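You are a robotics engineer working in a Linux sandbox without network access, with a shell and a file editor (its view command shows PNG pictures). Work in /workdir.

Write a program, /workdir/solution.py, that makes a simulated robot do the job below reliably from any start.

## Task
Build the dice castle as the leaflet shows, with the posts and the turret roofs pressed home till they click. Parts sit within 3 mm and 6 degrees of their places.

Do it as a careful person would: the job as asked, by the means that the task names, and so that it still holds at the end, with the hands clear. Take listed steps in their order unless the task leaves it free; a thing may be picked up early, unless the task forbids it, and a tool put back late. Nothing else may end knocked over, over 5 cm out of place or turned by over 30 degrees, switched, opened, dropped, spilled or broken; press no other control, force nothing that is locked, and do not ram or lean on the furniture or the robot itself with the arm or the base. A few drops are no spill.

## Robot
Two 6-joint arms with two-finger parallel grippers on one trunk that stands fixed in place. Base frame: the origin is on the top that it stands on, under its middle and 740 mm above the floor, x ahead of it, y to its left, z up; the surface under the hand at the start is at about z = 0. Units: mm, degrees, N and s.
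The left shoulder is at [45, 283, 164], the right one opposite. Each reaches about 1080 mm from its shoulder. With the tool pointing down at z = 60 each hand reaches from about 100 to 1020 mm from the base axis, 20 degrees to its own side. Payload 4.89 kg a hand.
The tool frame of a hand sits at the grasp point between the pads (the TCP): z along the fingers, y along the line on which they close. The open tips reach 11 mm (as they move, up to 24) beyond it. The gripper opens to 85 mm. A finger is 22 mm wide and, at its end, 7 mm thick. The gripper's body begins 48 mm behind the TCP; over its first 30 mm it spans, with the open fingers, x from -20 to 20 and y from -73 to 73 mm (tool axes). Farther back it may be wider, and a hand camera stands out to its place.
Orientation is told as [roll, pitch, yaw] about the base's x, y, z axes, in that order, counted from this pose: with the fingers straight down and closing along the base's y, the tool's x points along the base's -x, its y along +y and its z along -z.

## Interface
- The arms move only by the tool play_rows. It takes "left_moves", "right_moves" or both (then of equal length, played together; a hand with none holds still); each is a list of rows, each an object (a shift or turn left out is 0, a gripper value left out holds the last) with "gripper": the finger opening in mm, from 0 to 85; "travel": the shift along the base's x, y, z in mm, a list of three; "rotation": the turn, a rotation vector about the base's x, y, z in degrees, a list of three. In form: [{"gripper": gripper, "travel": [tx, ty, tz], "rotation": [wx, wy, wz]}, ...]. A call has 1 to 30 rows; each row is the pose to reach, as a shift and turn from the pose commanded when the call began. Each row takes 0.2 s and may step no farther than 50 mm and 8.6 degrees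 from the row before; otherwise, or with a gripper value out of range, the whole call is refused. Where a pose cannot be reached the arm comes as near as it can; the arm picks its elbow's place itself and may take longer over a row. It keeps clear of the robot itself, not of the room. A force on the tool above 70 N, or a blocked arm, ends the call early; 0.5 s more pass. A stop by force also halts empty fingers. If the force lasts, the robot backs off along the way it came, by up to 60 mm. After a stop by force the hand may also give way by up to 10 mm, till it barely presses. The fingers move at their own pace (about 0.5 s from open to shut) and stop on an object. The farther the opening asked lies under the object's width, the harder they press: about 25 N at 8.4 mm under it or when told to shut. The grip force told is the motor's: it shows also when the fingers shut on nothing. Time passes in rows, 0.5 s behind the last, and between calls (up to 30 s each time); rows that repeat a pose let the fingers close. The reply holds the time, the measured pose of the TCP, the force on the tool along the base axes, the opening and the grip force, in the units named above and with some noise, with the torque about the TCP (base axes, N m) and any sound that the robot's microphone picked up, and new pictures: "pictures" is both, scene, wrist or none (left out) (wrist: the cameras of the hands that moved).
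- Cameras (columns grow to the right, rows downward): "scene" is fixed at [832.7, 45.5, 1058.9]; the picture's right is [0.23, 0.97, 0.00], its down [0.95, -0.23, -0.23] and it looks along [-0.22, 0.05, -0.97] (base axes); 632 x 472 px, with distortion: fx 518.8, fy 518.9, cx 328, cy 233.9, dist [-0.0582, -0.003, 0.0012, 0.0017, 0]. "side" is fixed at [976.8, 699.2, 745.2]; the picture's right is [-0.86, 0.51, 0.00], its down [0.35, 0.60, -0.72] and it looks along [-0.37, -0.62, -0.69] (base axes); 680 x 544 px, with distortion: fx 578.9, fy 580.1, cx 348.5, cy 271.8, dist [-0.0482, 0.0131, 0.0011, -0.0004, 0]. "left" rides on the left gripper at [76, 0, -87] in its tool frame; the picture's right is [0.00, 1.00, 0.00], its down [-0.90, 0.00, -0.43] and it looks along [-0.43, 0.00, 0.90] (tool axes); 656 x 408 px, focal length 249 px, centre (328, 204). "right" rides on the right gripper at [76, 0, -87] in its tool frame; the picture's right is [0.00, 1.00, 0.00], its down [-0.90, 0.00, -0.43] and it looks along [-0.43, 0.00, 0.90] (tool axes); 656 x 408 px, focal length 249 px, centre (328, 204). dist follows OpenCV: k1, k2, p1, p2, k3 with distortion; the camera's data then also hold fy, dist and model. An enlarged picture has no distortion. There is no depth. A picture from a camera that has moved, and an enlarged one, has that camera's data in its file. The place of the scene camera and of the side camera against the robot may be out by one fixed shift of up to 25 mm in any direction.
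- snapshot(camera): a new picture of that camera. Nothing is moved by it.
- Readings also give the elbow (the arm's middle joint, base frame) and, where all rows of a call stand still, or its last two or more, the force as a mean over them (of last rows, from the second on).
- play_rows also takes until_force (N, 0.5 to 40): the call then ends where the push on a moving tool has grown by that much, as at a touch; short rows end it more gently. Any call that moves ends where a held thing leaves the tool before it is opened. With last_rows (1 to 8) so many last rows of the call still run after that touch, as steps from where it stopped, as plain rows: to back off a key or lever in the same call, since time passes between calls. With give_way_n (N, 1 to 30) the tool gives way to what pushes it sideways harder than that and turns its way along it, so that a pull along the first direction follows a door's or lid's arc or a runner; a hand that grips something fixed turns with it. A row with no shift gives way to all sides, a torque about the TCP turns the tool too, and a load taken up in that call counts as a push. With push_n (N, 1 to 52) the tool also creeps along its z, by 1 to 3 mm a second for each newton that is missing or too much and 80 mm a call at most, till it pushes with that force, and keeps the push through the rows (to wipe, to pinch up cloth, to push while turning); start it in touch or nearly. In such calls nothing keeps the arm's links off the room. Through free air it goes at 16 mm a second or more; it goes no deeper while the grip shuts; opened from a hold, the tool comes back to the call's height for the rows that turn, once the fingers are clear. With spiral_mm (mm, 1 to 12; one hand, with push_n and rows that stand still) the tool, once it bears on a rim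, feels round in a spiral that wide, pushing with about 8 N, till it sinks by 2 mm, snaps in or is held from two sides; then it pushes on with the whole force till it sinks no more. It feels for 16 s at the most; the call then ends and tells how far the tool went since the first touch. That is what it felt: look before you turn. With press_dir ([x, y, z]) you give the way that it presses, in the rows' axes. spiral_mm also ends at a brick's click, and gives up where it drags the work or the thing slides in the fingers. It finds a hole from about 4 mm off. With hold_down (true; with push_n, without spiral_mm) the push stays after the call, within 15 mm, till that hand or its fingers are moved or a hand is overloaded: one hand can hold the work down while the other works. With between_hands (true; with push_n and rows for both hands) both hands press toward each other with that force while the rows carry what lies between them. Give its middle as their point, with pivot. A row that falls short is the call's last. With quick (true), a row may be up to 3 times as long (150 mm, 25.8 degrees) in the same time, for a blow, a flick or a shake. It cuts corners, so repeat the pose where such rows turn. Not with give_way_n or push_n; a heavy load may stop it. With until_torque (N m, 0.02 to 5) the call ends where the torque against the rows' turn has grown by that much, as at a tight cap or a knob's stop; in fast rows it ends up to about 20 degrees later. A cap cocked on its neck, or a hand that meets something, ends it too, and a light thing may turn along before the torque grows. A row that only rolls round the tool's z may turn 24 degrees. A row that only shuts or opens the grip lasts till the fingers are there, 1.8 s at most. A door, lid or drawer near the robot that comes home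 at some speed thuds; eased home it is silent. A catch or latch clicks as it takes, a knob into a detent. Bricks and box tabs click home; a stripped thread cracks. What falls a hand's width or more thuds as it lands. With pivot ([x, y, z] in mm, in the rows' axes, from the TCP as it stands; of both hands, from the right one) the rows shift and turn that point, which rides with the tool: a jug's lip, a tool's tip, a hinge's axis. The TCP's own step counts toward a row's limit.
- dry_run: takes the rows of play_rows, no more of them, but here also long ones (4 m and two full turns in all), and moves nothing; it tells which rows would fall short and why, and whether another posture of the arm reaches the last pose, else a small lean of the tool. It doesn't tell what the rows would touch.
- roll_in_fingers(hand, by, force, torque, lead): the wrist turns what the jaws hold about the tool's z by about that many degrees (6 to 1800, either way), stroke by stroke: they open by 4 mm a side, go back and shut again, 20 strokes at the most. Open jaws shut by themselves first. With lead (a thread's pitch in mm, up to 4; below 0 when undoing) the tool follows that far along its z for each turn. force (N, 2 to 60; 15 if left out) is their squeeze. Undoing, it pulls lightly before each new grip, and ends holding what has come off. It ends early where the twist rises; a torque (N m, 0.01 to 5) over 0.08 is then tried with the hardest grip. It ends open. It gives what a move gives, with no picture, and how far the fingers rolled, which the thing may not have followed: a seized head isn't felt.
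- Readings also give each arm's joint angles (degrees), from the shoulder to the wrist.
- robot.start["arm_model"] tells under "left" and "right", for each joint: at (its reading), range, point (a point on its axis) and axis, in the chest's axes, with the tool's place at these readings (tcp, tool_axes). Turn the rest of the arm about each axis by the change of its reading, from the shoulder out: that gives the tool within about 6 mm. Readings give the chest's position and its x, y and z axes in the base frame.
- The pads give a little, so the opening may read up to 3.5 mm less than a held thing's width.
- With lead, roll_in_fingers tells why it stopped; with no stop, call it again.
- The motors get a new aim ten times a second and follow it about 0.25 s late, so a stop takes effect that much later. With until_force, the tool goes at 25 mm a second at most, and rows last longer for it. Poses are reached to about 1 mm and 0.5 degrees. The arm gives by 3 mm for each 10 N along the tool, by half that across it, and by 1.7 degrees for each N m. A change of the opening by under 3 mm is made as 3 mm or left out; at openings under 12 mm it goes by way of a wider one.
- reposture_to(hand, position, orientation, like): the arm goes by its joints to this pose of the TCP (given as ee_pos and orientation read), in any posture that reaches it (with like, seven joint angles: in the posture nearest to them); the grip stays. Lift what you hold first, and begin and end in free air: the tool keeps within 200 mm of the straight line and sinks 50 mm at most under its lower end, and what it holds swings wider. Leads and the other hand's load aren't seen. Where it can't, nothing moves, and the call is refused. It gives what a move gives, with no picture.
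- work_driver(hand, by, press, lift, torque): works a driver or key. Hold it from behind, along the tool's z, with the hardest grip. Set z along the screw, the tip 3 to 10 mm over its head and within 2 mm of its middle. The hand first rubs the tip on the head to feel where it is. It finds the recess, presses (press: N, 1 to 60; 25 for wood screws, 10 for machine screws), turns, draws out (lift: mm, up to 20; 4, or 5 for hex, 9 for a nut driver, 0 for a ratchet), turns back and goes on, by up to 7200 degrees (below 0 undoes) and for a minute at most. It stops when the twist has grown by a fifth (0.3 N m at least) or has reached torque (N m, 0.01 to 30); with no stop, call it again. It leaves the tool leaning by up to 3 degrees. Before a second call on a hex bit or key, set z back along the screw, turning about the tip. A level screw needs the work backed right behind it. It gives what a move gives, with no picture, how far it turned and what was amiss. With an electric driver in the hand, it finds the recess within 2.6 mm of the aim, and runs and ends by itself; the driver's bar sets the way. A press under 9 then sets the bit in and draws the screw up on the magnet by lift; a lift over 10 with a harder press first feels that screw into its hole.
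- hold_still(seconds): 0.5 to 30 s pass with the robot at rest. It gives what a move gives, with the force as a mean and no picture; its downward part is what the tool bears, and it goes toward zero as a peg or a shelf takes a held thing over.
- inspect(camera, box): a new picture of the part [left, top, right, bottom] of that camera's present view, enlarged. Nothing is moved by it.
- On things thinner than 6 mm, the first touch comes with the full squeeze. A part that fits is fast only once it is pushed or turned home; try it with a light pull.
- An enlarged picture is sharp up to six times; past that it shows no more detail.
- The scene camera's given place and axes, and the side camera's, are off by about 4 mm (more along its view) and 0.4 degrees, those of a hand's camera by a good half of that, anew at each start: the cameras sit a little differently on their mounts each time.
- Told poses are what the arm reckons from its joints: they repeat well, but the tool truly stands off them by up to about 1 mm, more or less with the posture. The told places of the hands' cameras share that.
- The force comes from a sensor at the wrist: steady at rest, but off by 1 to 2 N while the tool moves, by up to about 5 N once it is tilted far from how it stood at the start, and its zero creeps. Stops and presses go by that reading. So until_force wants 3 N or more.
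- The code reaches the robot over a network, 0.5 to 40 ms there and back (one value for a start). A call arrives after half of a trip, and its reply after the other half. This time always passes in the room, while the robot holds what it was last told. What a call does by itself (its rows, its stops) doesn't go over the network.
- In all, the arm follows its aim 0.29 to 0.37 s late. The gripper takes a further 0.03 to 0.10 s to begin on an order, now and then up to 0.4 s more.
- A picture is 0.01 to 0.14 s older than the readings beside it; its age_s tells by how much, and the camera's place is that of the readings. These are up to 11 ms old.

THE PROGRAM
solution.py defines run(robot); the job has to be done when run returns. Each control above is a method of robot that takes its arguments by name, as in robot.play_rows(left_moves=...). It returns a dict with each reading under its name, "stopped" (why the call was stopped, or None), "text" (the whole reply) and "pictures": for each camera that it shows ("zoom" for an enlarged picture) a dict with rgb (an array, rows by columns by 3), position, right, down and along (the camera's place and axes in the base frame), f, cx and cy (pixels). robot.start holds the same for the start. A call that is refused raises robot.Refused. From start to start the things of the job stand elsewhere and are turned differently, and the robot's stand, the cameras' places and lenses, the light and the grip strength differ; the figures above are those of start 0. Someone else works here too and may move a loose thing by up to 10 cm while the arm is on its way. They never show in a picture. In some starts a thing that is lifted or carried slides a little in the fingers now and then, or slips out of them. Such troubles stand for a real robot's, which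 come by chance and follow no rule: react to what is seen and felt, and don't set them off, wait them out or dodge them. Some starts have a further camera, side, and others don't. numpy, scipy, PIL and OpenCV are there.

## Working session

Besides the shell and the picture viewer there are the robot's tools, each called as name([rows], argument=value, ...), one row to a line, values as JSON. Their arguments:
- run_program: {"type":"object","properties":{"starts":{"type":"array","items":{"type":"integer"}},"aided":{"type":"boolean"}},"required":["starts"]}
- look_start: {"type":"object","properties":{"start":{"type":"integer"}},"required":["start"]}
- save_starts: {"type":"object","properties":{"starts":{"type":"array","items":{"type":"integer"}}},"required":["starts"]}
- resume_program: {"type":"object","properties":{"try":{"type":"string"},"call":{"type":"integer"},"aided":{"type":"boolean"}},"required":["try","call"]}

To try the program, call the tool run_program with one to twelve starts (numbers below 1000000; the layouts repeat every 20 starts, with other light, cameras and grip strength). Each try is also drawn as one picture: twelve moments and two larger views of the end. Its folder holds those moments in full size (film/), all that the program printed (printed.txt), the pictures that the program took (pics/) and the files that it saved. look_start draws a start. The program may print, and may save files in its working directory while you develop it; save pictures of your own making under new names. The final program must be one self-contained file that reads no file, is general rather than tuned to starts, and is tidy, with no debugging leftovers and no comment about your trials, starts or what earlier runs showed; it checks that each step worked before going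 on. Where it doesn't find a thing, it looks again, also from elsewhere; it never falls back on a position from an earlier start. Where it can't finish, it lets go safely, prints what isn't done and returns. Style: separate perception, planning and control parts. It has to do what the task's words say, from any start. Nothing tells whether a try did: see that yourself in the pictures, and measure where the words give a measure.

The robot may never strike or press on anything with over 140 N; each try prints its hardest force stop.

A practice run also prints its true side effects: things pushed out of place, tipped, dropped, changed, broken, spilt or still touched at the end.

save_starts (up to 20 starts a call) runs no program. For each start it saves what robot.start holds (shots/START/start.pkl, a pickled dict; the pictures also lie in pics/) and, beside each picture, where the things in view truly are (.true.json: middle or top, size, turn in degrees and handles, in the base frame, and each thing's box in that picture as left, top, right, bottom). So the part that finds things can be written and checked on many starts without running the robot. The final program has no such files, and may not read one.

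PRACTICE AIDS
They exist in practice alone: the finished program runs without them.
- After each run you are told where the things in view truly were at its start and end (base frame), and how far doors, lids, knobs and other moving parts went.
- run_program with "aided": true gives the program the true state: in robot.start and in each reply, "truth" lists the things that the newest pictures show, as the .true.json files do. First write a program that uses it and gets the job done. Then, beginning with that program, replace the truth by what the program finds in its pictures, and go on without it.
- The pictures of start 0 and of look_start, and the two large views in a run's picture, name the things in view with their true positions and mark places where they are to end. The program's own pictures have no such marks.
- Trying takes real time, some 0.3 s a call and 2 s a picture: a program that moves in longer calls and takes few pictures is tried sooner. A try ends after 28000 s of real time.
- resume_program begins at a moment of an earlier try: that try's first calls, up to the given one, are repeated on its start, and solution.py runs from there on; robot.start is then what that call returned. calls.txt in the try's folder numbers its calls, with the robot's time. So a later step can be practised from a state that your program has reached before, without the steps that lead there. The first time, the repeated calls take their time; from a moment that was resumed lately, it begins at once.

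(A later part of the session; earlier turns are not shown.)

run_program(starts=[0,2,3,8,14,18], aided=true)

```text
start 0: the program ran to its end; ended at 58 s after 35 calls; force stops 0; side effects: dice tower leaflet is still touched; picture: runs/007_start0/film.png
truly, at the start (base frame, mm): dice ramp middle [434.0, -144.0, 23.0], turned 9.0 degrees; battlement ring middle [401.0, -250.0, 16.0], turned 13.0 degrees; gate wall middle [501.0, 175.0, 56.0], turned 90.0 degrees; plain wall middle [501.0, 275.0, 56.0], turned 90.0 degrees; window wall middle [530.0, 359.0, 62.0], turned -180.0 degrees; window wall middle [530.0, 419.0, 62.0], turned -180.0 degrees; orange baffle middle [652.0, 442.0, 24.0], turned 105.0 degrees; yellow baffle middle [631.0, 285.0, 58.0], turned 90.0 degrees; banner middle [730.0, 185.0, 44.0], turned 90.0 degrees; banner middle [730.0, 285.0, 44.0], turned 90.0 degrees; corner post middle [500.0, -95.0, 71.0], turned 90.0 degrees; corner post middle [500.0, -160.0, 71.0], turned 90.0 degrees; corner post middle [500.0, -225.0, 71.0], turned 90.0 degrees; corner post middle [500.0, -290.0, 71.0], turned 90.0 degrees; turret roof middle [500.0, 29.0, 14.0], turned 161.0 degrees; turret roof middle [735.0, -108.0, 14.0], turned 115.0 degrees
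truly, at the end (base frame, mm): dice ramp middle [434.0, -144.0, 23.0], turned 9.0 degrees; battlement ring middle [401.0, -250.0, 16.0], turned 13.0 degrees; gate wall middle [501.0, 175.0, 56.0], turned 90.0 degrees; plain wall middle [501.0, 275.0, 56.0], turned 90.0 degrees; window wall middle [530.0, 359.0, 62.0], turned -180.0 degrees; window wall middle [530.0, 419.0, 62.0], turned -180.0 degrees; orange baffle middle [652.0, 442.0, 24.0], turned 105.0 degrees; yellow baffle middle [631.0, 285.0, 58.0], turned 90.0 degrees; banner middle [730.0, 185.0, 44.0], turned 90.0 degrees; banner middle [730.0, 285.0, 44.0], turned 90.0 degrees; corner post middle [500.0, -95.0, 71.0], turned 90.0 degrees; corner post middle [500.0, -160.0, 71.0], turned 90.0 degrees; corner post middle [500.0, -225.0, 71.0], turned 90.0 degrees; corner post middle [500.0, -290.0, 71.0], turned 90.0 degrees; turret roof middle [500.0, 29.0, 14.0], turned 161.0 degrees; turret roof middle [735.0, -108.0, 14.0], turned 115.0 degrees
26.14863085746765

start 2: the program ran to its end; ended at 59 s after 35 calls; force stops 0; side effects: dice tower leaflet is still touched; picture: runs/007_start2/film.png
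truly, at the start (base frame, mm): dice ramp middle [662.0, -237.0, 26.0], turned -80.0 degrees; battlement ring middle [587.0, -93.0, 19.0], turned -93.0 degrees; gate wall middle [501.0, 175.0, 56.0], turned 90.0 degrees; plain wall middle [501.0, 275.0, 56.0], turned 90.0 degrees; window wall middle [529.0, 359.0, 62.0], turned 180.0 degrees; window wall middle [530.0, 419.0, 62.0], turned -180.0 degrees; orange baffle middle [599.0, 362.0, 27.0], turned -86.0 degrees; yellow baffle middle [631.0, 285.0, 58.0], turned 90.0 degrees; banner middle [730.0, 185.0, 44.0], turned 90.0 degrees; banner middle [730.0, 285.0, 44.0], turned 90.0 degrees; corner post middle [500.0, -95.0, 71.0], turned 90.0 degrees; corner post middle [500.0, -160.0, 71.0], turned 90.0 degrees; corner post middle [500.0, -225.0, 71.0], turned 90.0 degrees; corner post middle [500.0, -290.0, 71.0], turned 90.0 degrees; turret roof middle [740.0, -58.0, 14.0], turned -95.0 degrees; turret roof middle [715.0, -168.0, 14.0], turned -146.0 degrees
truly, at the end (base frame, mm): dice ramp middle [662.0, -237.0, 26.0], turned -80.0 degrees; battlement ring middle [587.0, -93.0, 19.0], turned -93.0 degrees; gate wall middle [501.0, 175.0, 56.0], turned 90.0 degrees; plain wall middle [501.0, 275.0, 56.0], turned 90.0 degrees; window wall middle [529.0, 359.0, 62.0], turned 180.0 degrees; window wall middle [530.0, 419.0, 62.0], turned -180.0 degrees; orange baffle middle [599.0, 362.0, 27.0], turned -86.0 degrees; yellow baffle middle [631.0, 285.0, 58.0], turned 90.0 degrees; banner middle [730.0, 185.0, 44.0], turned 90.0 degrees; banner middle [730.0, 285.0, 44.0], turned 90.0 degrees; corner post middle [500.0, -95.0, 71.0], turned 90.0 degrees; corner post middle [500.0, -160.0, 71.0], turned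 90.0 degrees; corner post middle [500.0, -225.0, 71.0], turned 90.0 degrees; corner post middle [500.0, -290.0, 71.0], turned 90.0 degrees; turret roof middle [740.0, -58.0, 14.0], turned -95.0 degrees; turret roof middle [715.0, -168.0, 14.0], turned -146.0 degrees
28.961652040481567

start 3: the program ran to its end; ended at 56 s after 32 calls; force stops 0; side effects: none; picture: runs/007_start3/film.png
truly, at the start (base frame, mm): dice ramp middle [467.0, -16.0, 20.0], turned 10.0 degrees; battlement ring middle [733.0, -18.0, 19.0], turned -143.0 degrees; gate wall middle [551.0, 275.0, 56.0], turned 90.0 degrees; plain wall middle [551.0, 375.0, 56.0], turned 90.0 degrees; window wall middle [580.0, 459.0, 62.0], turned -180.0 degrees; window wall middle [580.0, 519.0, 62.0], turned -180.0 degrees; orange baffle middle [690.0, 544.0, 24.0], turned 70.0 degrees; yellow baffle middle [681.0, 385.0, 58.0], turned 90.0 degrees; banner middle [780.0, 285.0, 44.0], turned 90.0 degrees; banner middle [780.0, 385.0, 44.0], turned 90.0 degrees; corner post middle [550.0, 5.0, 71.0], turned 90.0 degrees; corner post middle [550.0, -60.0, 71.0], turned 90.0 degrees; corner post middle [550.0, -125.0, 71.0], turned 90.0 degrees; corner post middle [550.0, -190.0, 71.0], turned 90.0 degrees; turret roof middle [444.0, -152.0, 8.0], turned 109.0 degrees; turret roof middle [584.0, -24.0, 14.0], turned -172.0 degrees
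truly, at the end (base frame, mm): dice ramp middle [467.0, -16.0, 20.0], turned 10.0 degrees; battlement ring middle [733.0, -18.0, 19.0], turned -143.0 degrees; gate wall middle [551.0, 275.0, 56.0], turned 90.0 degrees; plain wall middle [551.0, 375.0, 56.0], turned 90.0 degrees; window wall middle [580.0, 459.0, 62.0], turned -180.0 degrees; window wall middle [580.0, 519.0, 62.0], turned -180.0 degrees; orange baffle middle [690.0, 544.0, 24.0], turned 70.0 degrees; yellow baffle middle [681.0, 385.0, 58.0], turned 90.0 degrees; banner middle [780.0, 285.0, 44.0], turned 90.0 degrees; banner middle [780.0, 385.0, 44.0], turned 90.0 degrees; corner post middle [550.0, 5.0, 71.0], turned 90.0 degrees; corner post middle [550.0, -60.0, 71.0], turned 90.0 degrees; corner post middle [550.0, -125.0, 71.0], turned 90.0 degrees; corner post middle [550.0, -190.0, 71.0], turned 90.0 degrees; turret roof middle [444.0, -152.0, 8.0], turned 109.0 degrees; turret roof middle [584.0, -24.0, 14.0], turned -172.0 degrees
unreachable right 70 80
25.17397379875183

start 8: the program ran to its end; ended at 53 s after 29 calls; force stops 0; side effects: none; picture: runs/007_start8/film.png
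truly, at the start (base frame, mm): dice ramp middle [578.0, -106.0, 26.0], turned 90.0 degrees; battlement ring middle [622.0, 1.0, 19.0], turned -102.0 degrees; gate wall middle [501.0, 325.0, 56.0], turned 90.0 degrees; plain wall middle [501.0, 425.0, 56.0], turned 90.0 degrees; window wall middle [530.0, 509.0, 62.0], turned -180.0 degrees; window wall middle [530.0, 569.0, 62.0], turned -180.0 degrees; orange baffle middle [634.0, 325.0, 46.0], turned 90.0 degrees; yellow baffle middle [631.0, 435.0, 58.0], turned 90.0 degrees; banner middle [730.0, 335.0, 44.0], turned 90.0 degrees; banner middle [730.0, 435.0, 44.0], turned 90.0 degrees; corner post middle [500.0, 55.0, 71.0], turned 90.0 degrees; corner post middle [500.0, -10.0, 71.0], turned 90.0 degrees; corner post middle [500.0, -75.0, 71.0], turned 90.0 degrees; corner post middle [500.0, -140.0, 71.0], turned 90.0 degrees; turret roof middle [638.0, -95.0, 14.0], turned -179.0 degrees; turret roof middle [730.0, -5.0, 23.0], turned 90.0 degrees
truly, at the end (base frame, mm): dice ramp middle [578.0, -106.0, 26.0], turned 90.0 degrees; battlement ring middle [622.0, 1.0, 19.0], turned -102.0 degrees; gate wall middle [501.0, 325.0, 56.0], turned 90.0 degrees; plain wall middle [501.0, 425.0, 56.0], turned 90.0 degrees; window wall middle [530.0, 509.0, 62.0], turned -180.0 degrees; window wall middle [530.0, 569.0, 62.0], turned -180.0 degrees; orange baffle middle [634.0, 325.0, 46.0], turned 90.0 degrees; yellow baffle middle [631.0, 435.0, 58.0], turned 90.0 degrees; banner middle [730.0, 335.0, 44.0], turned 90.0 degrees; banner middle [730.0, 435.0, 44.0], turned 90.0 degrees; corner post middle [500.0, 55.0, 71.0], turned 90.0 degrees; corner post middle [500.0, -10.0, 71.0], turned 90.0 degrees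; corner post middle [500.0, -75.0, 71.0], turned 90.0 degrees; corner post middle [500.0, -140.0, 71.0], turned 90.0 degrees; turret roof middle [638.0, -95.0, 14.0], turned -179.0 degrees; turret roof middle [730.0, -5.0, 23.0], turned 90.0 degrees
unreachable right 70 80
unreachable left 260 80
23.17537546157837

start 14: the program ran to its end; ended at 58 s after 35 calls; force stops 0; side effects: none; picture: runs/007_start14/film.png
truly, at the start (base frame, mm): dice ramp middle [716.0, -195.0, 26.0], turned -92.0 degrees; battlement ring middle [403.0, -199.0, 16.0], turned -72.0 degrees; gate wall middle [501.0, 175.0, 56.0], turned 90.0 degrees; plain wall middle [501.0, 275.0, 56.0], turned 90.0 degrees; window wall middle [530.0, 359.0, 62.0], turned -180.0 degrees; window wall middle [530.0, 419.0, 62.0], turned -180.0 degrees; orange baffle middle [612.0, 354.0, 27.0], turned 6.0 degrees; yellow baffle middle [631.0, 285.0, 58.0], turned 90.0 degrees; banner middle [730.0, 185.0, 44.0], turned 90.0 degrees; banner middle [730.0, 285.0, 44.0], turned 90.0 degrees; corner post middle [500.0, -95.0, 71.0], turned 90.0 degrees; corner post middle [500.0, -160.0, 71.0], turned 90.0 degrees; corner post middle [500.0, -225.0, 71.0], turned 90.0 degrees; corner post middle [500.0, -290.0, 71.0], turned 90.0 degrees; turret roof middle [498.0, 16.0, 14.0], turned 177.0 degrees; turret roof middle [535.0, -244.0, 14.0], turned -74.0 degrees
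truly, at the end (base frame, mm): dice ramp middle [716.0, -195.0, 26.0], turned -92.0 degrees; battlement ring middle [403.0, -199.0, 16.0], turned -72.0 degrees; gate wall middle [501.0, 175.0, 56.0], turned 90.0 degrees; plain wall middle [501.0, 275.0, 56.0], turned 90.0 degrees; window wall middle [530.0, 359.0, 62.0], turned -180.0 degrees; window wall middle [530.0, 419.0, 62.0], turned -180.0 degrees; orange baffle middle [612.0, 354.0, 27.0], turned 6.0 degrees; yellow baffle middle [631.0, 285.0, 58.0], turned 90.0 degrees; banner middle [730.0, 185.0, 44.0], turned 90.0 degrees; banner middle [730.0, 285.0, 44.0], turned 90.0 degrees; corner post middle [500.0, -95.0, 71.0], turned 90.0 degrees; corner post middle [500.0, -160.0, 71.0], turned 90.0 degrees; corner post middle [500.0, -225.0, 71.0], turned 90.0 degrees; corner post middle [500.0, -290.0, 71.0], turned 90.0 degrees; turret roof middle [498.0, 16.0, 14.0], turned 177.0 degrees; turret roof middle [535.0, -244.0, 14.0], turned -74.0 degrees
26.135335206985474

start 18: the program ran to its end; ended at 58 s after 35 calls; force stops 0; side effects: none; picture: runs/007_start18/film.png
truly, at the start (base frame, mm): dice ramp middle [645.0, -277.0, 26.0], turned 3.0 degrees; battlement ring middle [420.0, -243.0, 16.0], turned -80.0 degrees; gate wall middle [501.0, 175.0, 56.0], turned 90.0 degrees; plain wall middle [501.0, 275.0, 56.0], turned 90.0 degrees; window wall middle [530.0, 359.0, 62.0], turned -180.0 degrees; window wall middle [530.0, 420.0, 62.0], turned -180.0 degrees; orange baffle middle [601.0, 418.0, 26.0], turned -85.0 degrees; yellow baffle middle [631.0, 285.0, 58.0], turned 90.0 degrees; banner middle [730.0, 185.0, 44.0], turned 90.0 degrees; banner middle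 [730.0, 285.0, 44.0], turned 90.0 degrees; corner post middle [500.0, -95.0, 71.0], turned 90.0 degrees; corner post middle [500.0, -160.0, 71.0], turned 90.0 degrees; corner post middle [500.0, -225.0, 71.0], turned 90.0 degrees; corner post middle [500.0, -290.0, 71.0], turned 90.0 degrees; turret roof middle [643.0, -57.0, 14.0], turned 24.0 degrees; turret roof middle [462.0, 6.0, 14.0], turned 80.0 degrees
truly, at the end (base frame, mm): dice ramp middle [645.0, -277.0, 26.0], turned 3.0 degrees; battlement ring middle [420.0, -243.0, 16.0], turned -80.0 degrees; gate wall middle [501.0, 175.0, 56.0], turned 90.0 degrees; plain wall middle [501.0, 275.0, 56.0], turned 90.0 degrees; window wall middle [530.0, 359.0, 62.0], turned -180.0 degrees; window wall middle [530.0, 420.0, 62.0], turned -180.0 degrees; orange baffle middle [601.0, 418.0, 26.0], turned -85.0 degrees; yellow baffle middle [631.0, 285.0, 58.0], turned 90.0 degrees; banner middle [730.0, 185.0, 44.0], turned 90.0 degrees; banner middle [730.0, 285.0, 44.0], turned 90.0 degrees; corner post middle [500.0, -95.0, 71.0], turned 90.0 degrees; corner post middle [500.0, -160.0, 71.0], turned 90.0 degrees; corner post middle [500.0, -225.0, 71.0], turned 90.0 degrees; corner post middle [500.0, -290.0, 71.0], turned 90.0 degrees; turret roof middle [643.0, -57.0, 14.0], turned 24.0 degrees; turret roof middle [462.0, 6.0, 14.0], turned 80.0 degrees
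26.99204397201538
```

```bash
ls /workdir/runs; ls -l --time-style=full-iso /workdir/runs/*/log.pkl
```

```text
002_start10
003_start10
004_start10
005_start10
006_start10
007_start0
007_start14
007_start18
007_start2
007_start3
007_start8
-rw-r--r-- 1 agent agent 18547599 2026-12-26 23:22:22.812890317 +0000 /workdir/runs/004_start10/log.pkl
-rw-r--r-- 1 agent agent 12094565 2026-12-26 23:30:26.292910709 +0000 /workdir/runs/006_start10/log.pkl
-rw-r--r-- 1 agent agent 13779108 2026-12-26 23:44:35.872946543 +0000 /workdir/runs/007_start0/log.pkl
-rw-r--r-- 1 agent agent 13779108 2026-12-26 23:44:36.157182633 +0000 /workdir/runs/007_start14/log.pkl
-rw-r--r-- 1 agent agent 13779108 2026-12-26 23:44:37.380946607 +0000 /workdir/runs/007_start18/log.pkl
-rw-r--r-- 1 agent agent 13779108 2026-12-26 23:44:37.504946612 +0000 /workdir/runs/007_start2/log.pkl
-rw-r--r-- 1 agent agent 12168911 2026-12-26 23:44:55.358199137 +0000 /workdir/runs/007_start3/log.pkl
-rw-r--r-- 1 agent agent 10558709 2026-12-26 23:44:53.588947290 +0000 /workdir/runs/007_start8/log.pkl
```

```bash
cd /workdir; ls; ls src dev runs; wc -l src/*; cat src/a_geometry.py src/b_shapes.py
```

```text
dev
m1.png
m2.png
pics
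runs
shots
solution.py
src
start0
tools_montage.py
dev:
dbg.py
e1.py
e2.py
e3.py
e4.py
kin.py
kitp.py
lib0.py
lib1.py
rect.py

runs:
002_start10
003_start10
004_start10
005_start10
006_start10
007_start0
007_start14
007_start18
007_start2
007_start3
007_start8

src:
a_geometry.py
b_shapes.py
c_kit.py
d_fit.py
f_plan.py
   82 src/a_geometry.py
  122 src/b_shapes.py
   69 src/c_kit.py
  196 src/d_fit.py
   96 src/f_plan.py
  565 total
"""Builds the dice castle with two arms and their hand cameras.

Parts of this file: geometry, the kit's shapes, perception, planning, control, the job.
Poses are 4x4 matrices in the robot's base frame; units are mm, degrees, N and s.
"""
import collections
import functools
import itertools

import cv2
import numpy as np
from scipy import ndimage
from scipy.spatial import ConvexHull
from scipy.spatial.transform import Rotation


# ======================================================================================
# Geometry
# ======================================================================================

X, Y, Z = np.eye(3)


def frame(position=(0, 0, 0), axes=None):
    pose = np.eye(4)
    pose[:3, 3] = position
    if axes is not None:
        pose[:3, :3] = axes
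    return pose


def shift(x=0.0, y=0.0, z=0.0):
    return frame((x, y, z))


def turn(axis, degrees=1.0):
    """Rotation about an axis through the origin; the axis' length scales the angle."""
    return frame(axes=cv2.Rodrigues(np.radians(degrees) * np.asarray(axis, float))[0])


def inverse(pose):
    return frame(-pose[:3, :3].T @ pose[:3, 3], pose[:3, :3].T)


def apply(pose, points):
    return np.asarray(points, float) @ pose[:3, :3].T + pose[:3, 3]


def unit(vector):
    vector = np.asarray(vector, float)
    return vector / np.maximum(np.linalg.norm(vector, axis=-1, keepdims=True), 1e-12)


def turn_between(start, end):
    """Rotation vector (degrees, base axes) that takes one pose's axes to another's."""
    return Rotation.from_matrix(end[:3, :3] @ start[:3, :3].T).as_rotvec(degrees=True)


def angle_between(a, b):
    return float(np.degrees(np.arccos(np.clip(unit(a) @ unit(b), -1, 1))))


def gap_between(a, b):
    """Distance and angle between two poses."""
    return float(np.linalg.norm(a[:3, 3] - b[:3, 3])), float(np.linalg.norm(turn_between(a, b)))


def blend(start, end, share):
    pose = turn(turn_between(start, end), share) @ start
    pose[:3, 3] = start[:3, 3] + share * (end[:3, 3] - start[:3, 3])
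    return pose


def align(source, target):
    """The smallest rotation that takes one direction to another."""
    axis = np.cross(source, target)
    if np.linalg.norm(axis) < 1e-9:
        axis = np.cross(source, X if abs(unit(source)[0]) < 0.9 else Y)
    return turn(unit(axis), angle_between(source, target))


HAND_DOWN = turn(Y, 180)


# ======================================================================================
# Shapes: unions of convex solids
# ======================================================================================

class Solid:
    """A convex piece of one colour."""

    def __init__(self, points, paint):
        hull = ConvexHull(points)
        self.paint = paint
        self.points, self.triangles = hull.points, hull.simplices
        self.vertices = hull.points[hull.vertices]
        self.planes = np.unique(np.round(hull.equations, 5), axis=0)
        self.edges = []
        for i, (corners, neighbours) in enumerate(zip(hull.simplices, hull.neighbors)):
            for k, j in enumerate(neighbours):
                normals = hull.equations[[i, j], :3]
                if j > i and normals[0] @ normals[1] < 0.9999:
                    self.edges.append((*hull.points[np.delete(corners, k)], *normals))


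def box(xs, ys, zs, paint="grey"):
    return Solid(np.array(list(itertools.product(xs, ys, zs)), float), paint)


def slab(outline, ys, paint):
    """An outline of (x, z) points drawn out along y."""
    return Solid(np.array([(x, y, z) for x, z in outline for y in ys], float), paint)


def circle(radius, x=0.0, y=0.0, z=0.0, sides=32):
    angle = np.arange(sides) * 2 * np.pi / sides
    return np.column_stack([x + radius * np.cos(angle), y + radius * np.sin(angle), np.full(sides, z)])


def square(half, x=0.0, y=0.0, z=0.0):
    return np.array([(x + i * half, y + j * half, z) for i, j in ((1, 1), (-1, 1), (-1, -1), (1, -1))])


def lathe(profile, paint="grey", x=0.0, y=0.0, sides=32):
    """A round solid from (radius, z) points."""
    return Solid(np.vstack([circle(radius, x, y, z, sides) for radius, z in profile]), paint)


Edges = collections.namedtuple("Edges", "point along left right inward rounded paint")


class Shape:
    """A thing's solids, the outlines of its holes, and points sampled on its edges and skin."""

    EDGE_STEP = 1.5

    def __init__(self, solids, holes=(), skin_step=4.0):
        self.solids = solids
        self.vertices = np.vstack([solid.vertices for solid in solids])
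        self.low, self.high = self.vertices.min(axis=0), self.vertices.max(axis=0)
        self.centre = (self.low + self.high) / 2
        self.radius = float(np.linalg.norm(self.vertices - self.centre, axis=1).max())
        self.planes = np.vstack([solid.planes for solid in solids])
        self.first_plane = np.cumsum([0] + [len(solid.planes) for solid in solids[:-1]])
        self.holes, self.skin_step = holes, skin_step

    def depth(self, points):
        """How far points lie outside (above 0) or inside (below 0); never more than the true distance."""
        heights = points @ self.planes[:, :3].T + self.planes[:, 3]
        return np.maximum.reduceat(heights, self.first_plane, axis=-1).min(axis=-1)

    def clearance(self, points, cap):
        points = points[np.all((points > self.low - cap) & (points < self.high + cap), axis=1)]
        return min(cap, float(self.depth(points).min())) if len(points) else cap

    def edges(self):
        lines = [(*edge, -unit(edge[2] + edge[3]), solid.paint) for solid in self.solids for edge in solid.edges]
        for loop in self.holes:
            lines += [(a, b, Z, -Z, unit((a + b) / 2 - loop.mean(axis=0)), self.solids[0].paint)
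                      for a, b in zip(loop, np.roll(loop, 1, axis=0))]
        rows, paints, carried = [], [], 0.0
        for a, b, left, right, inward, paint in lines:
            carried += np.linalg.norm(b - a) / self.EDGE_STEP
            count, carried = int(carried), carried % 1
            for share in (np.arange(count) + 0.5) / max(count, 1):
                rows.append((a + share * (b - a), unit(b - a), left, right, inward))
                paints.append(paint)
        point, along, left, right, inward = np.array(rows).transpose(1, 0, 2)
        rounded = np.sum(left * right, axis=1) > np.cos(np.radians(13))
        # An edge of one solid is no edge of the whole where other solids bury it or run flush with it.
        angle = (np.arange(36) + 0.27) * np.pi / 18
        ring = (np.cos(angle)[:, None, None] * inward + np.sin(angle)[:, None, None] * np.cross(along, inward))
        filled = sum(self.depth(point + 0.1 * probe) < 0 for probe in ring)
        is_hole = np.sum(left * right, axis=1) < -0.999
        keep = is_hole | np.where(rounded, filled < 20, (np.abs(filled - 18) > 1) & (filled < 35))
        return Edges(*(values[keep] for values in (point, along, left, right, inward, rounded, np.array(paints))))

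    def skin(self):
        points = [self.vertices]
        for solid in self.solids:
            for corners in solid.points[solid.triangles]:
                steps = int(np.ptp(corners, axis=0).max() / self.skin_step * 1.5) + 1
                i, j = np.triu_indices(steps + 1)
                points.append(np.column_stack([i, j - i, steps - j]) @ corners / steps)
        points = np.vstack(points)
        return points[np.unique(np.round(points / self.skin_step), axis=0, return_index=True)[1]]

    def hides(self, points, eye):
        """Which points (in the shape's frame) the shape covers, seen from the eye."""
        hidden = np.zeros(len(points), bool)
        rays = eye - points
        share = np.clip(np.sum((self.centre - points) * rays, axis=1) / np.sum(rays * rays, axis=1), 0, 1)
        near = np.linalg.norm(points + share[:, None] * rays - self.centre, axis=1) < self.radius + 1
        if near.any():
            normals = self.planes[:, :3].T.astype(np.float32)
            height = points[near].astype(np.float32) @ normals + (self.planes[:, 3] + 0.06).astype(np.float32)
            rate = rays[near].astype(np.float32) @ normals
            reach = -height / np.where(np.abs(rate) < 1e-6, np.float32(1e-6), rate)
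            enter = np.maximum.reduceat(np.where(rate <= -1e-6, reach, 0), self.first_plane, axis=1)
            leave = np.minimum.reduceat(np.where(rate > -1e-6, reach, 1), self.first_plane, axis=1)
            hidden[near] = np.any(np.maximum(enter, 0) < np.minimum(leave, 1), axis=1)
        return hidden
```

```bash
cd /workdir; cat src/c_kit.py src/d_fit.py src/f_plan.py
```

```text
# ======================================================================================
# The kit: its parts, where the leaflet puts them, and how each can be held
# ======================================================================================
# A part's origin is the point that comes to rest on its seat; z is up, x is toward the tray.

CORNERS = [(-36, -36), (-36, 36), (36, -36), (36, 36)]
SOCKETS = [(133.6, -47.5, 9), (133.6, 47.5, 9)]
BASE_HEIGHT, POCKET_DEPTH, MAT_THICKNESS = 14, 10, 6
POST_HEIGHT, LOW_WALL, HIGH_WALL, TURRET_HEIGHT, STAND_HEIGHT = 112, 100, 111, 18, 62


def base_shape():
    heights = (-BASE_HEIGHT, 7)
    solids = [box((-50, 50), (-52, 52), (-BASE_HEIGHT, 0)), box((133.5, 138), (-52, 52), heights),
              box((50, 138), (-52, 52), (-BASE_HEIGHT, -9), "red")]
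    for x, y, z in SOCKETS:
        solids += [box((50, 138), (y, np.sign(y) * 52), heights), lathe([(9, -BASE_HEIGHT), (9, z)], x=x, y=y)]
    return Shape(solids, [square(25.5)] + [square(5.2, *at) for at in CORNERS] + [circle(3.4, *at) for at in SOCKETS])


def post_shape():
    solids = [box((-4, 4), (-4, 4), (0, POST_HEIGHT)),
              Solid(np.vstack([square(5), square(5, z=-8.5), square(4, z=-10)]), "grey"),
              lathe([(3.7, POST_HEIGHT), (3.7, 114.5), (1.6, 120)])]
    grooves = ((2, 0), (2, POST_HEIGHT - 3.5), (2.9, POST_HEIGHT))
    rib = np.array([(x, y, z) for groove, z in grooves for x in (groove, 8) for y in (groove, 8)])
    return Shape(solids + [Solid(rib * (i, j, 1), "grey") for i in (-1, 1) for j in (-1, 1)])


def wall_shape(height, gate=0):
    def sheet(left, right, foot, top):
        outline = [(x, z) for x in (-1.5, 1.5) for z in (foot or 2, top)] + [(x, foot) for x in (-0.5, 0.5)]
        return slab(outline, (left, right), "sand")
    legs = [sheet(side * 20, side * 31.5, 0, gate) for side in (-1, 1)] if gate else []
    return Shape([sheet(-31.5, 31.5, gate, height)] + legs)


def baffle_shape(drop, paint):
    outlines = [[(-5, 0), (5, 0), (5, 11), (-5, 11)],
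                [(-5, 0), (-2, 0), (-2, -10), (-4.2, -12.6), (-5, -12.6)],
                [(2, 0), (5, 0), (5, -drop - 3.3), (2, -drop - 1.9)],
                [(5, -drop), (5, -drop - 3.3), (38, -drop - 15.4), (38, -drop - 18.7)]]
    return Shape([slab(outline, (-27, 27), paint) for outline in outlines])


def ring_shape():
    solids = []
    for x, y in CORNERS:
        solids += [lathe([(11, 0), (11, TURRET_HEIGHT)], x=x, y=y),
                   lathe([(3.3, TURRET_HEIGHT), (3.3, 23), (2.4, 25)], x=x, y=y)]
    pieces = [((-36, 36), (0, 12))] + [((middle - 4, middle + 4), (12, 18)) for middle in (-16.2, 0, 16.2)]
    for across, (along, heights) in itertools.product(((-40.5, -31.5), (31.5, 40.5)), pieces):
        solids += [box(along, across, heights), box(across, along, heights)]
    return Shape(solids)


def banner_shape():
    flag = [(x, y, z) for x in (-2.5, 2.5) for y, z in ((0, 29.5), (10, 37), (-10, 37), (10, 61), (-10, 61))]
    return Shape([lathe([(3, 0), (3, -10.5), (2.2, -12)], "yellow"), lathe([(6.5, 0), (6.5, 15)], "yellow"),
                  lathe([(2, 15), (2, 64)], "yellow"), Solid(np.array(flag, float), "blue")])


BASE, POST, RING, BANNER = base_shape(), post_shape(), ring_shape(), banner_shape()
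GATE, PLAIN, WINDOW = wall_shape(LOW_WALL, gate=33), wall_shape(LOW_WALL), wall_shape(HIGH_WALL)
ORANGE, YELLOW = baffle_shape(35.4, "orange"), baffle_shape(11.6, "yellow")
RAMP = Shape([slab([(25, 0), (25, 10), (-20, 40), (-25, 40), (-25, 0)], (-25, 25), "brown")])
ROOF = Shape([lathe([(11, 0), (11, 10)], "red"), lathe([(12.5, 10), (1.2, 33)], "red")], [circle(3.5)])


# ======================================================================================
# Perception: pictures, and fitting a shape to their edges
# ======================================================================================

class View:
    """A picture with its camera's pose, and the solid things known to stand in its way."""

    def __init__(self, picture, camera, colours=None, screens=()):
        self.rgb, self.camera, self.screens = picture["rgb"], camera, list(screens)
        self.focal = picture["f"]
        self.middle = np.array([picture["cx"], picture["cy"]]) - 0.5
        self.size = np.array(self.rgb.shape[1::-1])
        self.colours = colours
        self._slopes, self._paints = {}, {}

    def project(self, points):
        local = apply(inverse(self.camera), points)
        return self.middle + self.focal * local[..., :2] / np.maximum(local[..., 2:], 1.0)

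    def ray(self, pixels):
        flat = (np.asarray(pixels, float) - self.middle) / self.focal
        return unit(np.concatenate([flat, np.ones_like(flat[..., :1])], axis=-1) @ self.camera[:3, :3].T)

    def on_level(self, pixels, z):
        rays = self.ray(pixels)
        return self.camera[:3, 3] + rays * (z - self.camera[2, 3]) / np.minimum(rays[..., 2:], -1e-3)

    def contains(self, pixels, border=0):
        return np.all((pixels >= border) & (pixels <= self.size - 1 - border), axis=-1)

    def screened(self, points, others=()):
        """Which points the hands or the given (shape, pose) pairs cover."""
        hidden = np.zeros(len(points), bool)
        for shape, pose in [*self.screens, *others]:
            back = inverse(pose)
            hidden[~hidden] = shape.hides(apply(back, points[~hidden]), apply(back, self.camera[:3, 3]))
        return hidden

    def slopes(self, blur):
        """Colour gradients along x and y at a scale, and the level of their noise."""
        if blur not in self._slopes:
            image = cv2.GaussianBlur(np.log(self.rgb.astype(np.float32) + 25), (0, 0), blur)
            dx, dy = (cv2.Sobel(image, cv2.CV_32F, i, 1 - i, scale=blur / 8) for i in (1, 0))
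            self._slopes[blur] = dx, dy, float(np.median(np.linalg.norm(dx[::4, ::4], axis=2))) + 0.002
        return self._slopes[blur]

    def paint(self, name):
        """How well each pixel matches a paint, from 0 to 1."""
        if name not in self._paints:
            self._paints[name] = (np.ones(self.rgb.shape[:2], np.float32) if self.colours is None
                                  else self.colours(self, name))
        return self._paints[name]


def sample(image, pixels):
    pixels = np.asarray(pixels, np.float32)
    grid = pixels.reshape(len(pixels), -1, 2)
    values = cv2.remap(image, grid[..., 0], grid[..., 1], cv2.INTER_LINEAR, borderMode=cv2.BORDER_REPLICATE)
    return values.reshape(pixels.shape[:-1] + image.shape[2:])


def spread(mm, degrees, axes=None):
    """A pose's uncertainty: columns are shifts and turns of one standard deviation."""
    axes = np.eye(3) if axes is None else axes[:3, :3]
    columns = np.zeros((6, 6))
    columns[:3, :3], columns[3:, 3:] = axes * np.broadcast_to(mm, 3), axes * np.broadcast_to(degrees, 3)
    return columns


def nudged(pose, twist, pivot):
    return shift(*(pivot + twist[:3])) @ turn(twist[3:]) @ shift(*-pivot) @ pose


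class EdgeMatches:
    """The visible edge points of a posed shape in a view, each with the picture's edges near it."""

    CANDIDATES = 4

    def __init__(self, shape, pose, view, others, most):
        self.view, edges = view, shape.edges
        eye = apply(inverse(pose), view.camera[:3, 3])
        sight = eye - edges.point
        faces = np.sum(sight * edges.left, axis=1), np.sum(sight * edges.right, axis=1)
        wanted = np.where(edges.rounded, faces[0] * faces[1] <= 0, np.maximum(*faces) > 0)
        wanted &= np.abs(np.sum(unit(sight) * edges.along, axis=1)) < 0.97
        wanted &= view.contains(view.project(apply(pose, edges.point)), 3)
        index = np.flatnonzero(wanted)
        index = index[::len(index) // (2 * most) + 1]
        index = index[~shape.hides(edges.point[index], eye)]
        index = index[~view.screened(apply(pose, edges.point[index]), others)]
        self.count, self.local, self.paints = len(index), edges.point[index], edges.paint[index]
        self.points = apply(pose, self.local)
        self.pixels = view.project(self.points)
        step = lambda directions: view.project(self.points + 0.1 * directions @ pose[:3, :3].T) - self.pixels
        self.normals = unit(step(edges.along[index]))[:, ::-1] * (1, -1)
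        self.normals *= np.where(np.sum(step(edges.inward[index]) * self.normals, axis=1) > 0, 1, -1)[:, None]
        # How many pixels a point moves across its edge for a millimetre along each base axis.
        self.pull = np.stack([np.sum((view.project(self.points + 0.01 * axis) - self.pixels) * self.normals, axis=1)
                              for axis in (X, Y, Z)], axis=1) * 100

    def jacobian(self, pivot):
        return np.hstack([self.pull, np.radians(np.cross(self.points - pivot, self.pull))])

    def search(self, reach):
        """Finds the edges within reach (pixels) that have the part's paint on their inner side."""
        self.blur = blur = 1 if reach <= 16 else 2 if reach <= 36 else 4
        offsets = np.arange(-int(reach / blur) - 1, int(reach / blur) + 2) * float(blur)
        pixels = self.pixels[:, None] + offsets[:, None] * self.normals[:, None]
        dx, dy, noise = self.view.slopes(blur)
        dx, dy, (nx, ny) = sample(dx, pixels), sample(dy, pixels), self.normals.T[:, :, None, None]
        across, along = np.linalg.norm(dx * nx + dy * ny, axis=2), np.linalg.norm(dx * ny - dy * nx, axis=2)
        before, here, after = across[:, :-2], across[:, 1:-1], across[:, 2:]
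        is_edge = (here > before) & (here >= after) & (here > 2.5 * noise) & (here > 1.8 * along[:, 1:-1])
        strength = np.where(is_edge & self.view.contains(pixels[:, 1:-1], 1), here / (here + 6 * noise), 0)
        inner = pixels[:, 1:-1] + (1.5 + 1.5 * blur) * self.normals[:, None]
        for name in set(self.paints):
            rows = self.paints == name
            strength[rows] *= 0.2 + 0.8 * sample(self.view.paint(name), inner[rows])
        place = offsets[1:-1] + blur * (before - after) / np.minimum(2 * (before - 2 * here + after), -1e-9)
        best = np.argsort(-strength, axis=1)[:, :self.CANDIDATES]
        self.strength = np.take_along_axis(strength, best, 1)
        self.offsets = np.where(self.strength > 0, np.take_along_axis(place, best, 1), 1e3)


class Fit:
    """A shape's pose from the edges in some views, starting from a guess and its uncertainty.

    support is the share of the shape's visible edges that the pictures confirm.
    """

    STAGES = (1.0, 0.3, 0.08, 0.0)
    INDEPENDENT = 30        # the edge points of a view count as this many separate measurements

    def __init__(self, shape, guess, uncertainty, views, others=(), stages=STAGES, most=350):
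        self.shape, self.pose, self.support, self.matches = shape, guess, 0.0, []
        self.covariance = uncertainty @ uncertainty.T
        pivot, state, dice = apply(guess, shape.centre), np.zeros(6), np.random.default_rng(0)
        for scale in stages:
            found = [EdgeMatches(shape, self.pose, view, others, most) for view in views]
            self.matches = [matches for matches in found if matches.count >= 8]
            if not self.matches:
                self.support = 0.0
                return
            slopes = [matches.jacobian(apply(self.pose, shape.centre)) @ uncertainty for matches in self.matches]
            for matches, slope in zip(self.matches, slopes):
                matches.search(np.clip(2.5 * scale * np.percentile(np.linalg.norm(slope, axis=1), 80), 5, 90))
            self._slope = np.vstack(slopes)
            self._offsets, self._strength = (np.vstack([getattr(matches, name) for matches in self.matches])
                                             for name in ("offsets", "strength"))
            self._blur, self._weight = (np.concatenate([np.full(m.count, value(m)) for m in self.matches]) for value in
                                        (lambda m: m.blur, lambda m: self.INDEPENDENT / max(m.count, 100)))
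            steps = [self._descend(start, state) for start in self._starts(scale, state, dice)]
            step = max(steps, key=lambda step: self._merit(step[None], state, 1.0)[0])
            state = state + step
            self.pose = nudged(guess, uncertainty @ state, pivot)
        self.residuals, self.weights = self._nearest(step, 1.0)
        self.support = float(np.mean((np.abs(self.residuals) < 1.6) & (self.weights > 0.04)))
        self.covariance = uncertainty @ np.linalg.inv(self._normal_matrix(self.weights)) @ uncertainty.T
        self.surprise = float(np.linalg.norm(state))

    def _starts(self, scale, state, dice):
        """The standing pose and the most promising of many random ones near it."""
        starts = np.zeros((1, 6))
        if scale > 0:
            tries = dice.normal(size=(900, 6)) * scale * dice.uniform(0.4, 1.4, (900, 1))
            for keep in (30, 5):
                tries = tries[np.argsort(-self._merit(tries, state, 2.5, stride=3))[:keep]]
                if keep > 5:
                    tries = np.repeat(tries, 20, axis=0) + dice.normal(size=(20 * keep, 6)) * scale * 0.25
            starts = np.vstack([starts, tries])
        return starts

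    def _merit(self, steps, state, width, stride=1):
        rows = slice(None, None, stride)
        moved = (steps @ self._slope[rows].T).astype(np.float32)
        miss = (self._offsets[rows].astype(np.float32) - moved[..., None]) / (width * self._blur[rows, None])
        hit = np.max(self._strength[rows] / (1 + miss * miss), axis=2)
        return 6 * stride * hit @ self._weight[rows] - 0.5 * np.sum((state + steps) ** 2, axis=1)

    def _nearest(self, step, width):
        miss = self._offsets - (self._slope @ step)[:, None]
        weights = self._strength / (1 + (miss / (width * self._blur[:, None])) ** 2) ** 2
        rows, best = np.arange(len(miss)), np.argmax(weights, axis=1)
        return miss[rows, best], weights[rows, best]

    def _normal_matrix(self, weights):
        return np.eye(6) + self._slope.T @ (self._slope * (weights * self._weight * 4 / self._blur ** 2)[:, None])

    def _descend(self, step, state):
        for width in (3, 2.5, 2, 1.5, 1.2, 1, 1, 1):
            miss, weights = self._nearest(step, width)
            push = self._slope.T @ (weights * self._weight * 4 / self._blur ** 2 * miss) - (state + step)
            step = step + np.linalg.solve(self._normal_matrix(weights), push)
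        return step


# ======================================================================================
# Planning: the arms' kinematics, free room, and routes
# ======================================================================================

class Kinematics:
    """Closed-form model of one six-joint arm; a left arm is handled as a mirrored right one."""

    def __init__(self, model, chest):
        point, axis = np.array(model["point"]) + chest, np.array(model["axis"])
        self.mirror = np.diag([1.0, np.sign(axis[0][2]), 1.0, 1.0])
        self.foot = apply(self.mirror, point[0])
        self.limits = np.delete(np.array(model["range"]), 2, axis=0)
        across = lambda a, b, along: np.linalg.norm(np.cross(point[a] - point[b], unit(axis[along])))
        self.upper, self.fore, self.neck = across(3, 1, 1), across(4, 3, 1), across(6, 5, 6)
        self.offset = abs((point[5] - point[0]) @ axis[1])
        self.shoulder = abs((point[1] - point[0]) @ axis[1])
        self.tool = abs((np.array(model["tcp"]) + chest - point[5]) @ axis[6])

    def joints(self, pose):
        """Joint angles for a tool pose with the elbow up, or None where it is out of reach."""
        pose = self.mirror @ pose @ np.diag([1.0, self.mirror[1, 1], 1.0, 1.0])
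        x_tool, z_tool = pose[:3, 0], pose[:3, 2]
        wrist = pose[:3, 3] - self.tool * z_tool - self.foot
        radius = np.hypot(wrist[0], wrist[1])
        if radius <= self.offset:
            return None
        pan = np.arctan2(wrist[1], wrist[0]) - np.arcsin(self.offset / radius)
        out, inward = np.array([np.cos(pan), np.sin(pan), 0]), np.array([-np.sin(pan), np.cos(pan), 0])
        swing = np.arccos(np.clip(z_tool @ inward, -1, 1))
        neck = unit(np.cross(z_tool, inward))
        knuckle = wrist - self.neck * neck
        reach, height = knuckle @ out, knuckle[2]
        bend = (reach ** 2 + height ** 2 - self.upper ** 2 - self.fore ** 2) / (2 * self.upper * self.fore)
        if abs(bend) >= 1:
            return None
        elbow = np.arccos(bend)
        lift = np.arctan2(reach, height) - np.arctan2(self.fore * np.sin(elbow), self.upper + self.fore * bend)
        pitch = lift + elbow - np.arctan2(-neck[2], neck @ out)
        roll = np.arctan2(x_tool @ np.cross(neck, z_tool), -x_tool @ neck)
        angles = np.degrees([pan, lift, elbow, pitch, swing, roll])
        angles[3] = (angles[3] - self.limits[3, 0]) % 360 + self.limits[3, 0]
        return angles

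    def chain(self, angles):
        """The tool pose and the corners of the arm's links, from the shoulder to the wrist."""
        pan, lift, elbow, pitch, swing, roll = np.radians(angles)
        out, inward = np.array([np.cos(pan), np.sin(pan), 0]), np.array([-np.sin(pan), np.cos(pan), 0])
        lean = lambda angle: out * np.sin(angle) + Z * np.cos(angle)
        neck = lean(lift + elbow - pitch + np.pi / 2)
        bend = self.foot + self.upper * lean(lift)
        knuckle = bend + self.fore * lean(lift + elbow)
        wrist = knuckle + self.offset * inward + self.neck * neck
        z_tool = inward * np.cos(swing) + np.cross(inward, neck) * np.sin(swing)
        x_tool = np.cross(neck, z_tool) * np.sin(roll) - neck * np.cos(roll)
        pose = frame(wrist + self.tool * z_tool, np.column_stack([x_tool, np.cross(z_tool, x_tool), z_tool]))
        corners = [self.foot + self.shoulder * inward, bend + self.shoulder * inward, bend, knuckle,
                   knuckle + self.offset * inward, wrist]
        return self.mirror @ pose @ np.diag([1.0, self.mirror[1, 1], 1.0, 1.0]), apply(self.mirror, corners)

    def reach(self, pose):
        """Joint angles for a pose that keeps well off the limits and singularities, else None."""
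        angles = self.joints(pose)
        if angles is None or np.any(angles < self.limits[:, 0] + 5) or np.any(angles > self.limits[:, 1] - 5):
            return None
        return angles if angles[2] > 22 and 18 < angles[4] < 162 else None

    def balls(self, angles):
        """The arm's links as a row of balls: centres and radii. The last ones are the wrist's."""
        corners = self.chain(angles)[1]
        outward = unit(corners[3] - corners[4])
        links = [(corners[0], corners[1], 62, 8), (corners[1], corners[2], 62, 3), (corners[2], corners[3], 48, 8),
                 (corners[3] + 25 * outward, corners[4], 48, 4), (corners[4], corners[5], 52, 3)]
        return (np.vstack([np.linspace(start, end, count) for start, end, _, count in links]),
                np.concatenate([np.full(count, radius) for _, _, radius, count in links]))


def fingertip(opening):
    """How far the finger tips reach beyond the TCP."""
    return float(np.sqrt(57.5 ** 2 - (opening / 2 - 5.7) ** 2) - 33)


@functools.lru_cache(maxsize=None)
def hand_shape(opening, with_camera=True):
    half, tip = opening / 2, fingertip(opening)
    solids = [box((-20, 20), (-74, 74), (-100, -48)), lathe([(41, -300), (41, -97)], sides=12)]
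    if with_camera:
        solids.append(box((36, 103), (-17, 17), (-137, -81)))
    for side in (-1, 1):
        across = lambda inner, outer: (side * inner, side * outer)
        solids += [box((-11, 11), across(half, half + 7.5), (tip - 37.5, tip)),
                   box((-9, 9), across(half + 7, half + 14), (tip - 40, tip - 6)),
                   box((-14.5, 14.5), across(half + 2, half + 34), (tip - 54, tip - 36)),
                   box((-20, 20), across(half + 2, half / 2 + 55), (-52, tip - 48))]
    return Shape(solids, skin_step=12)
```

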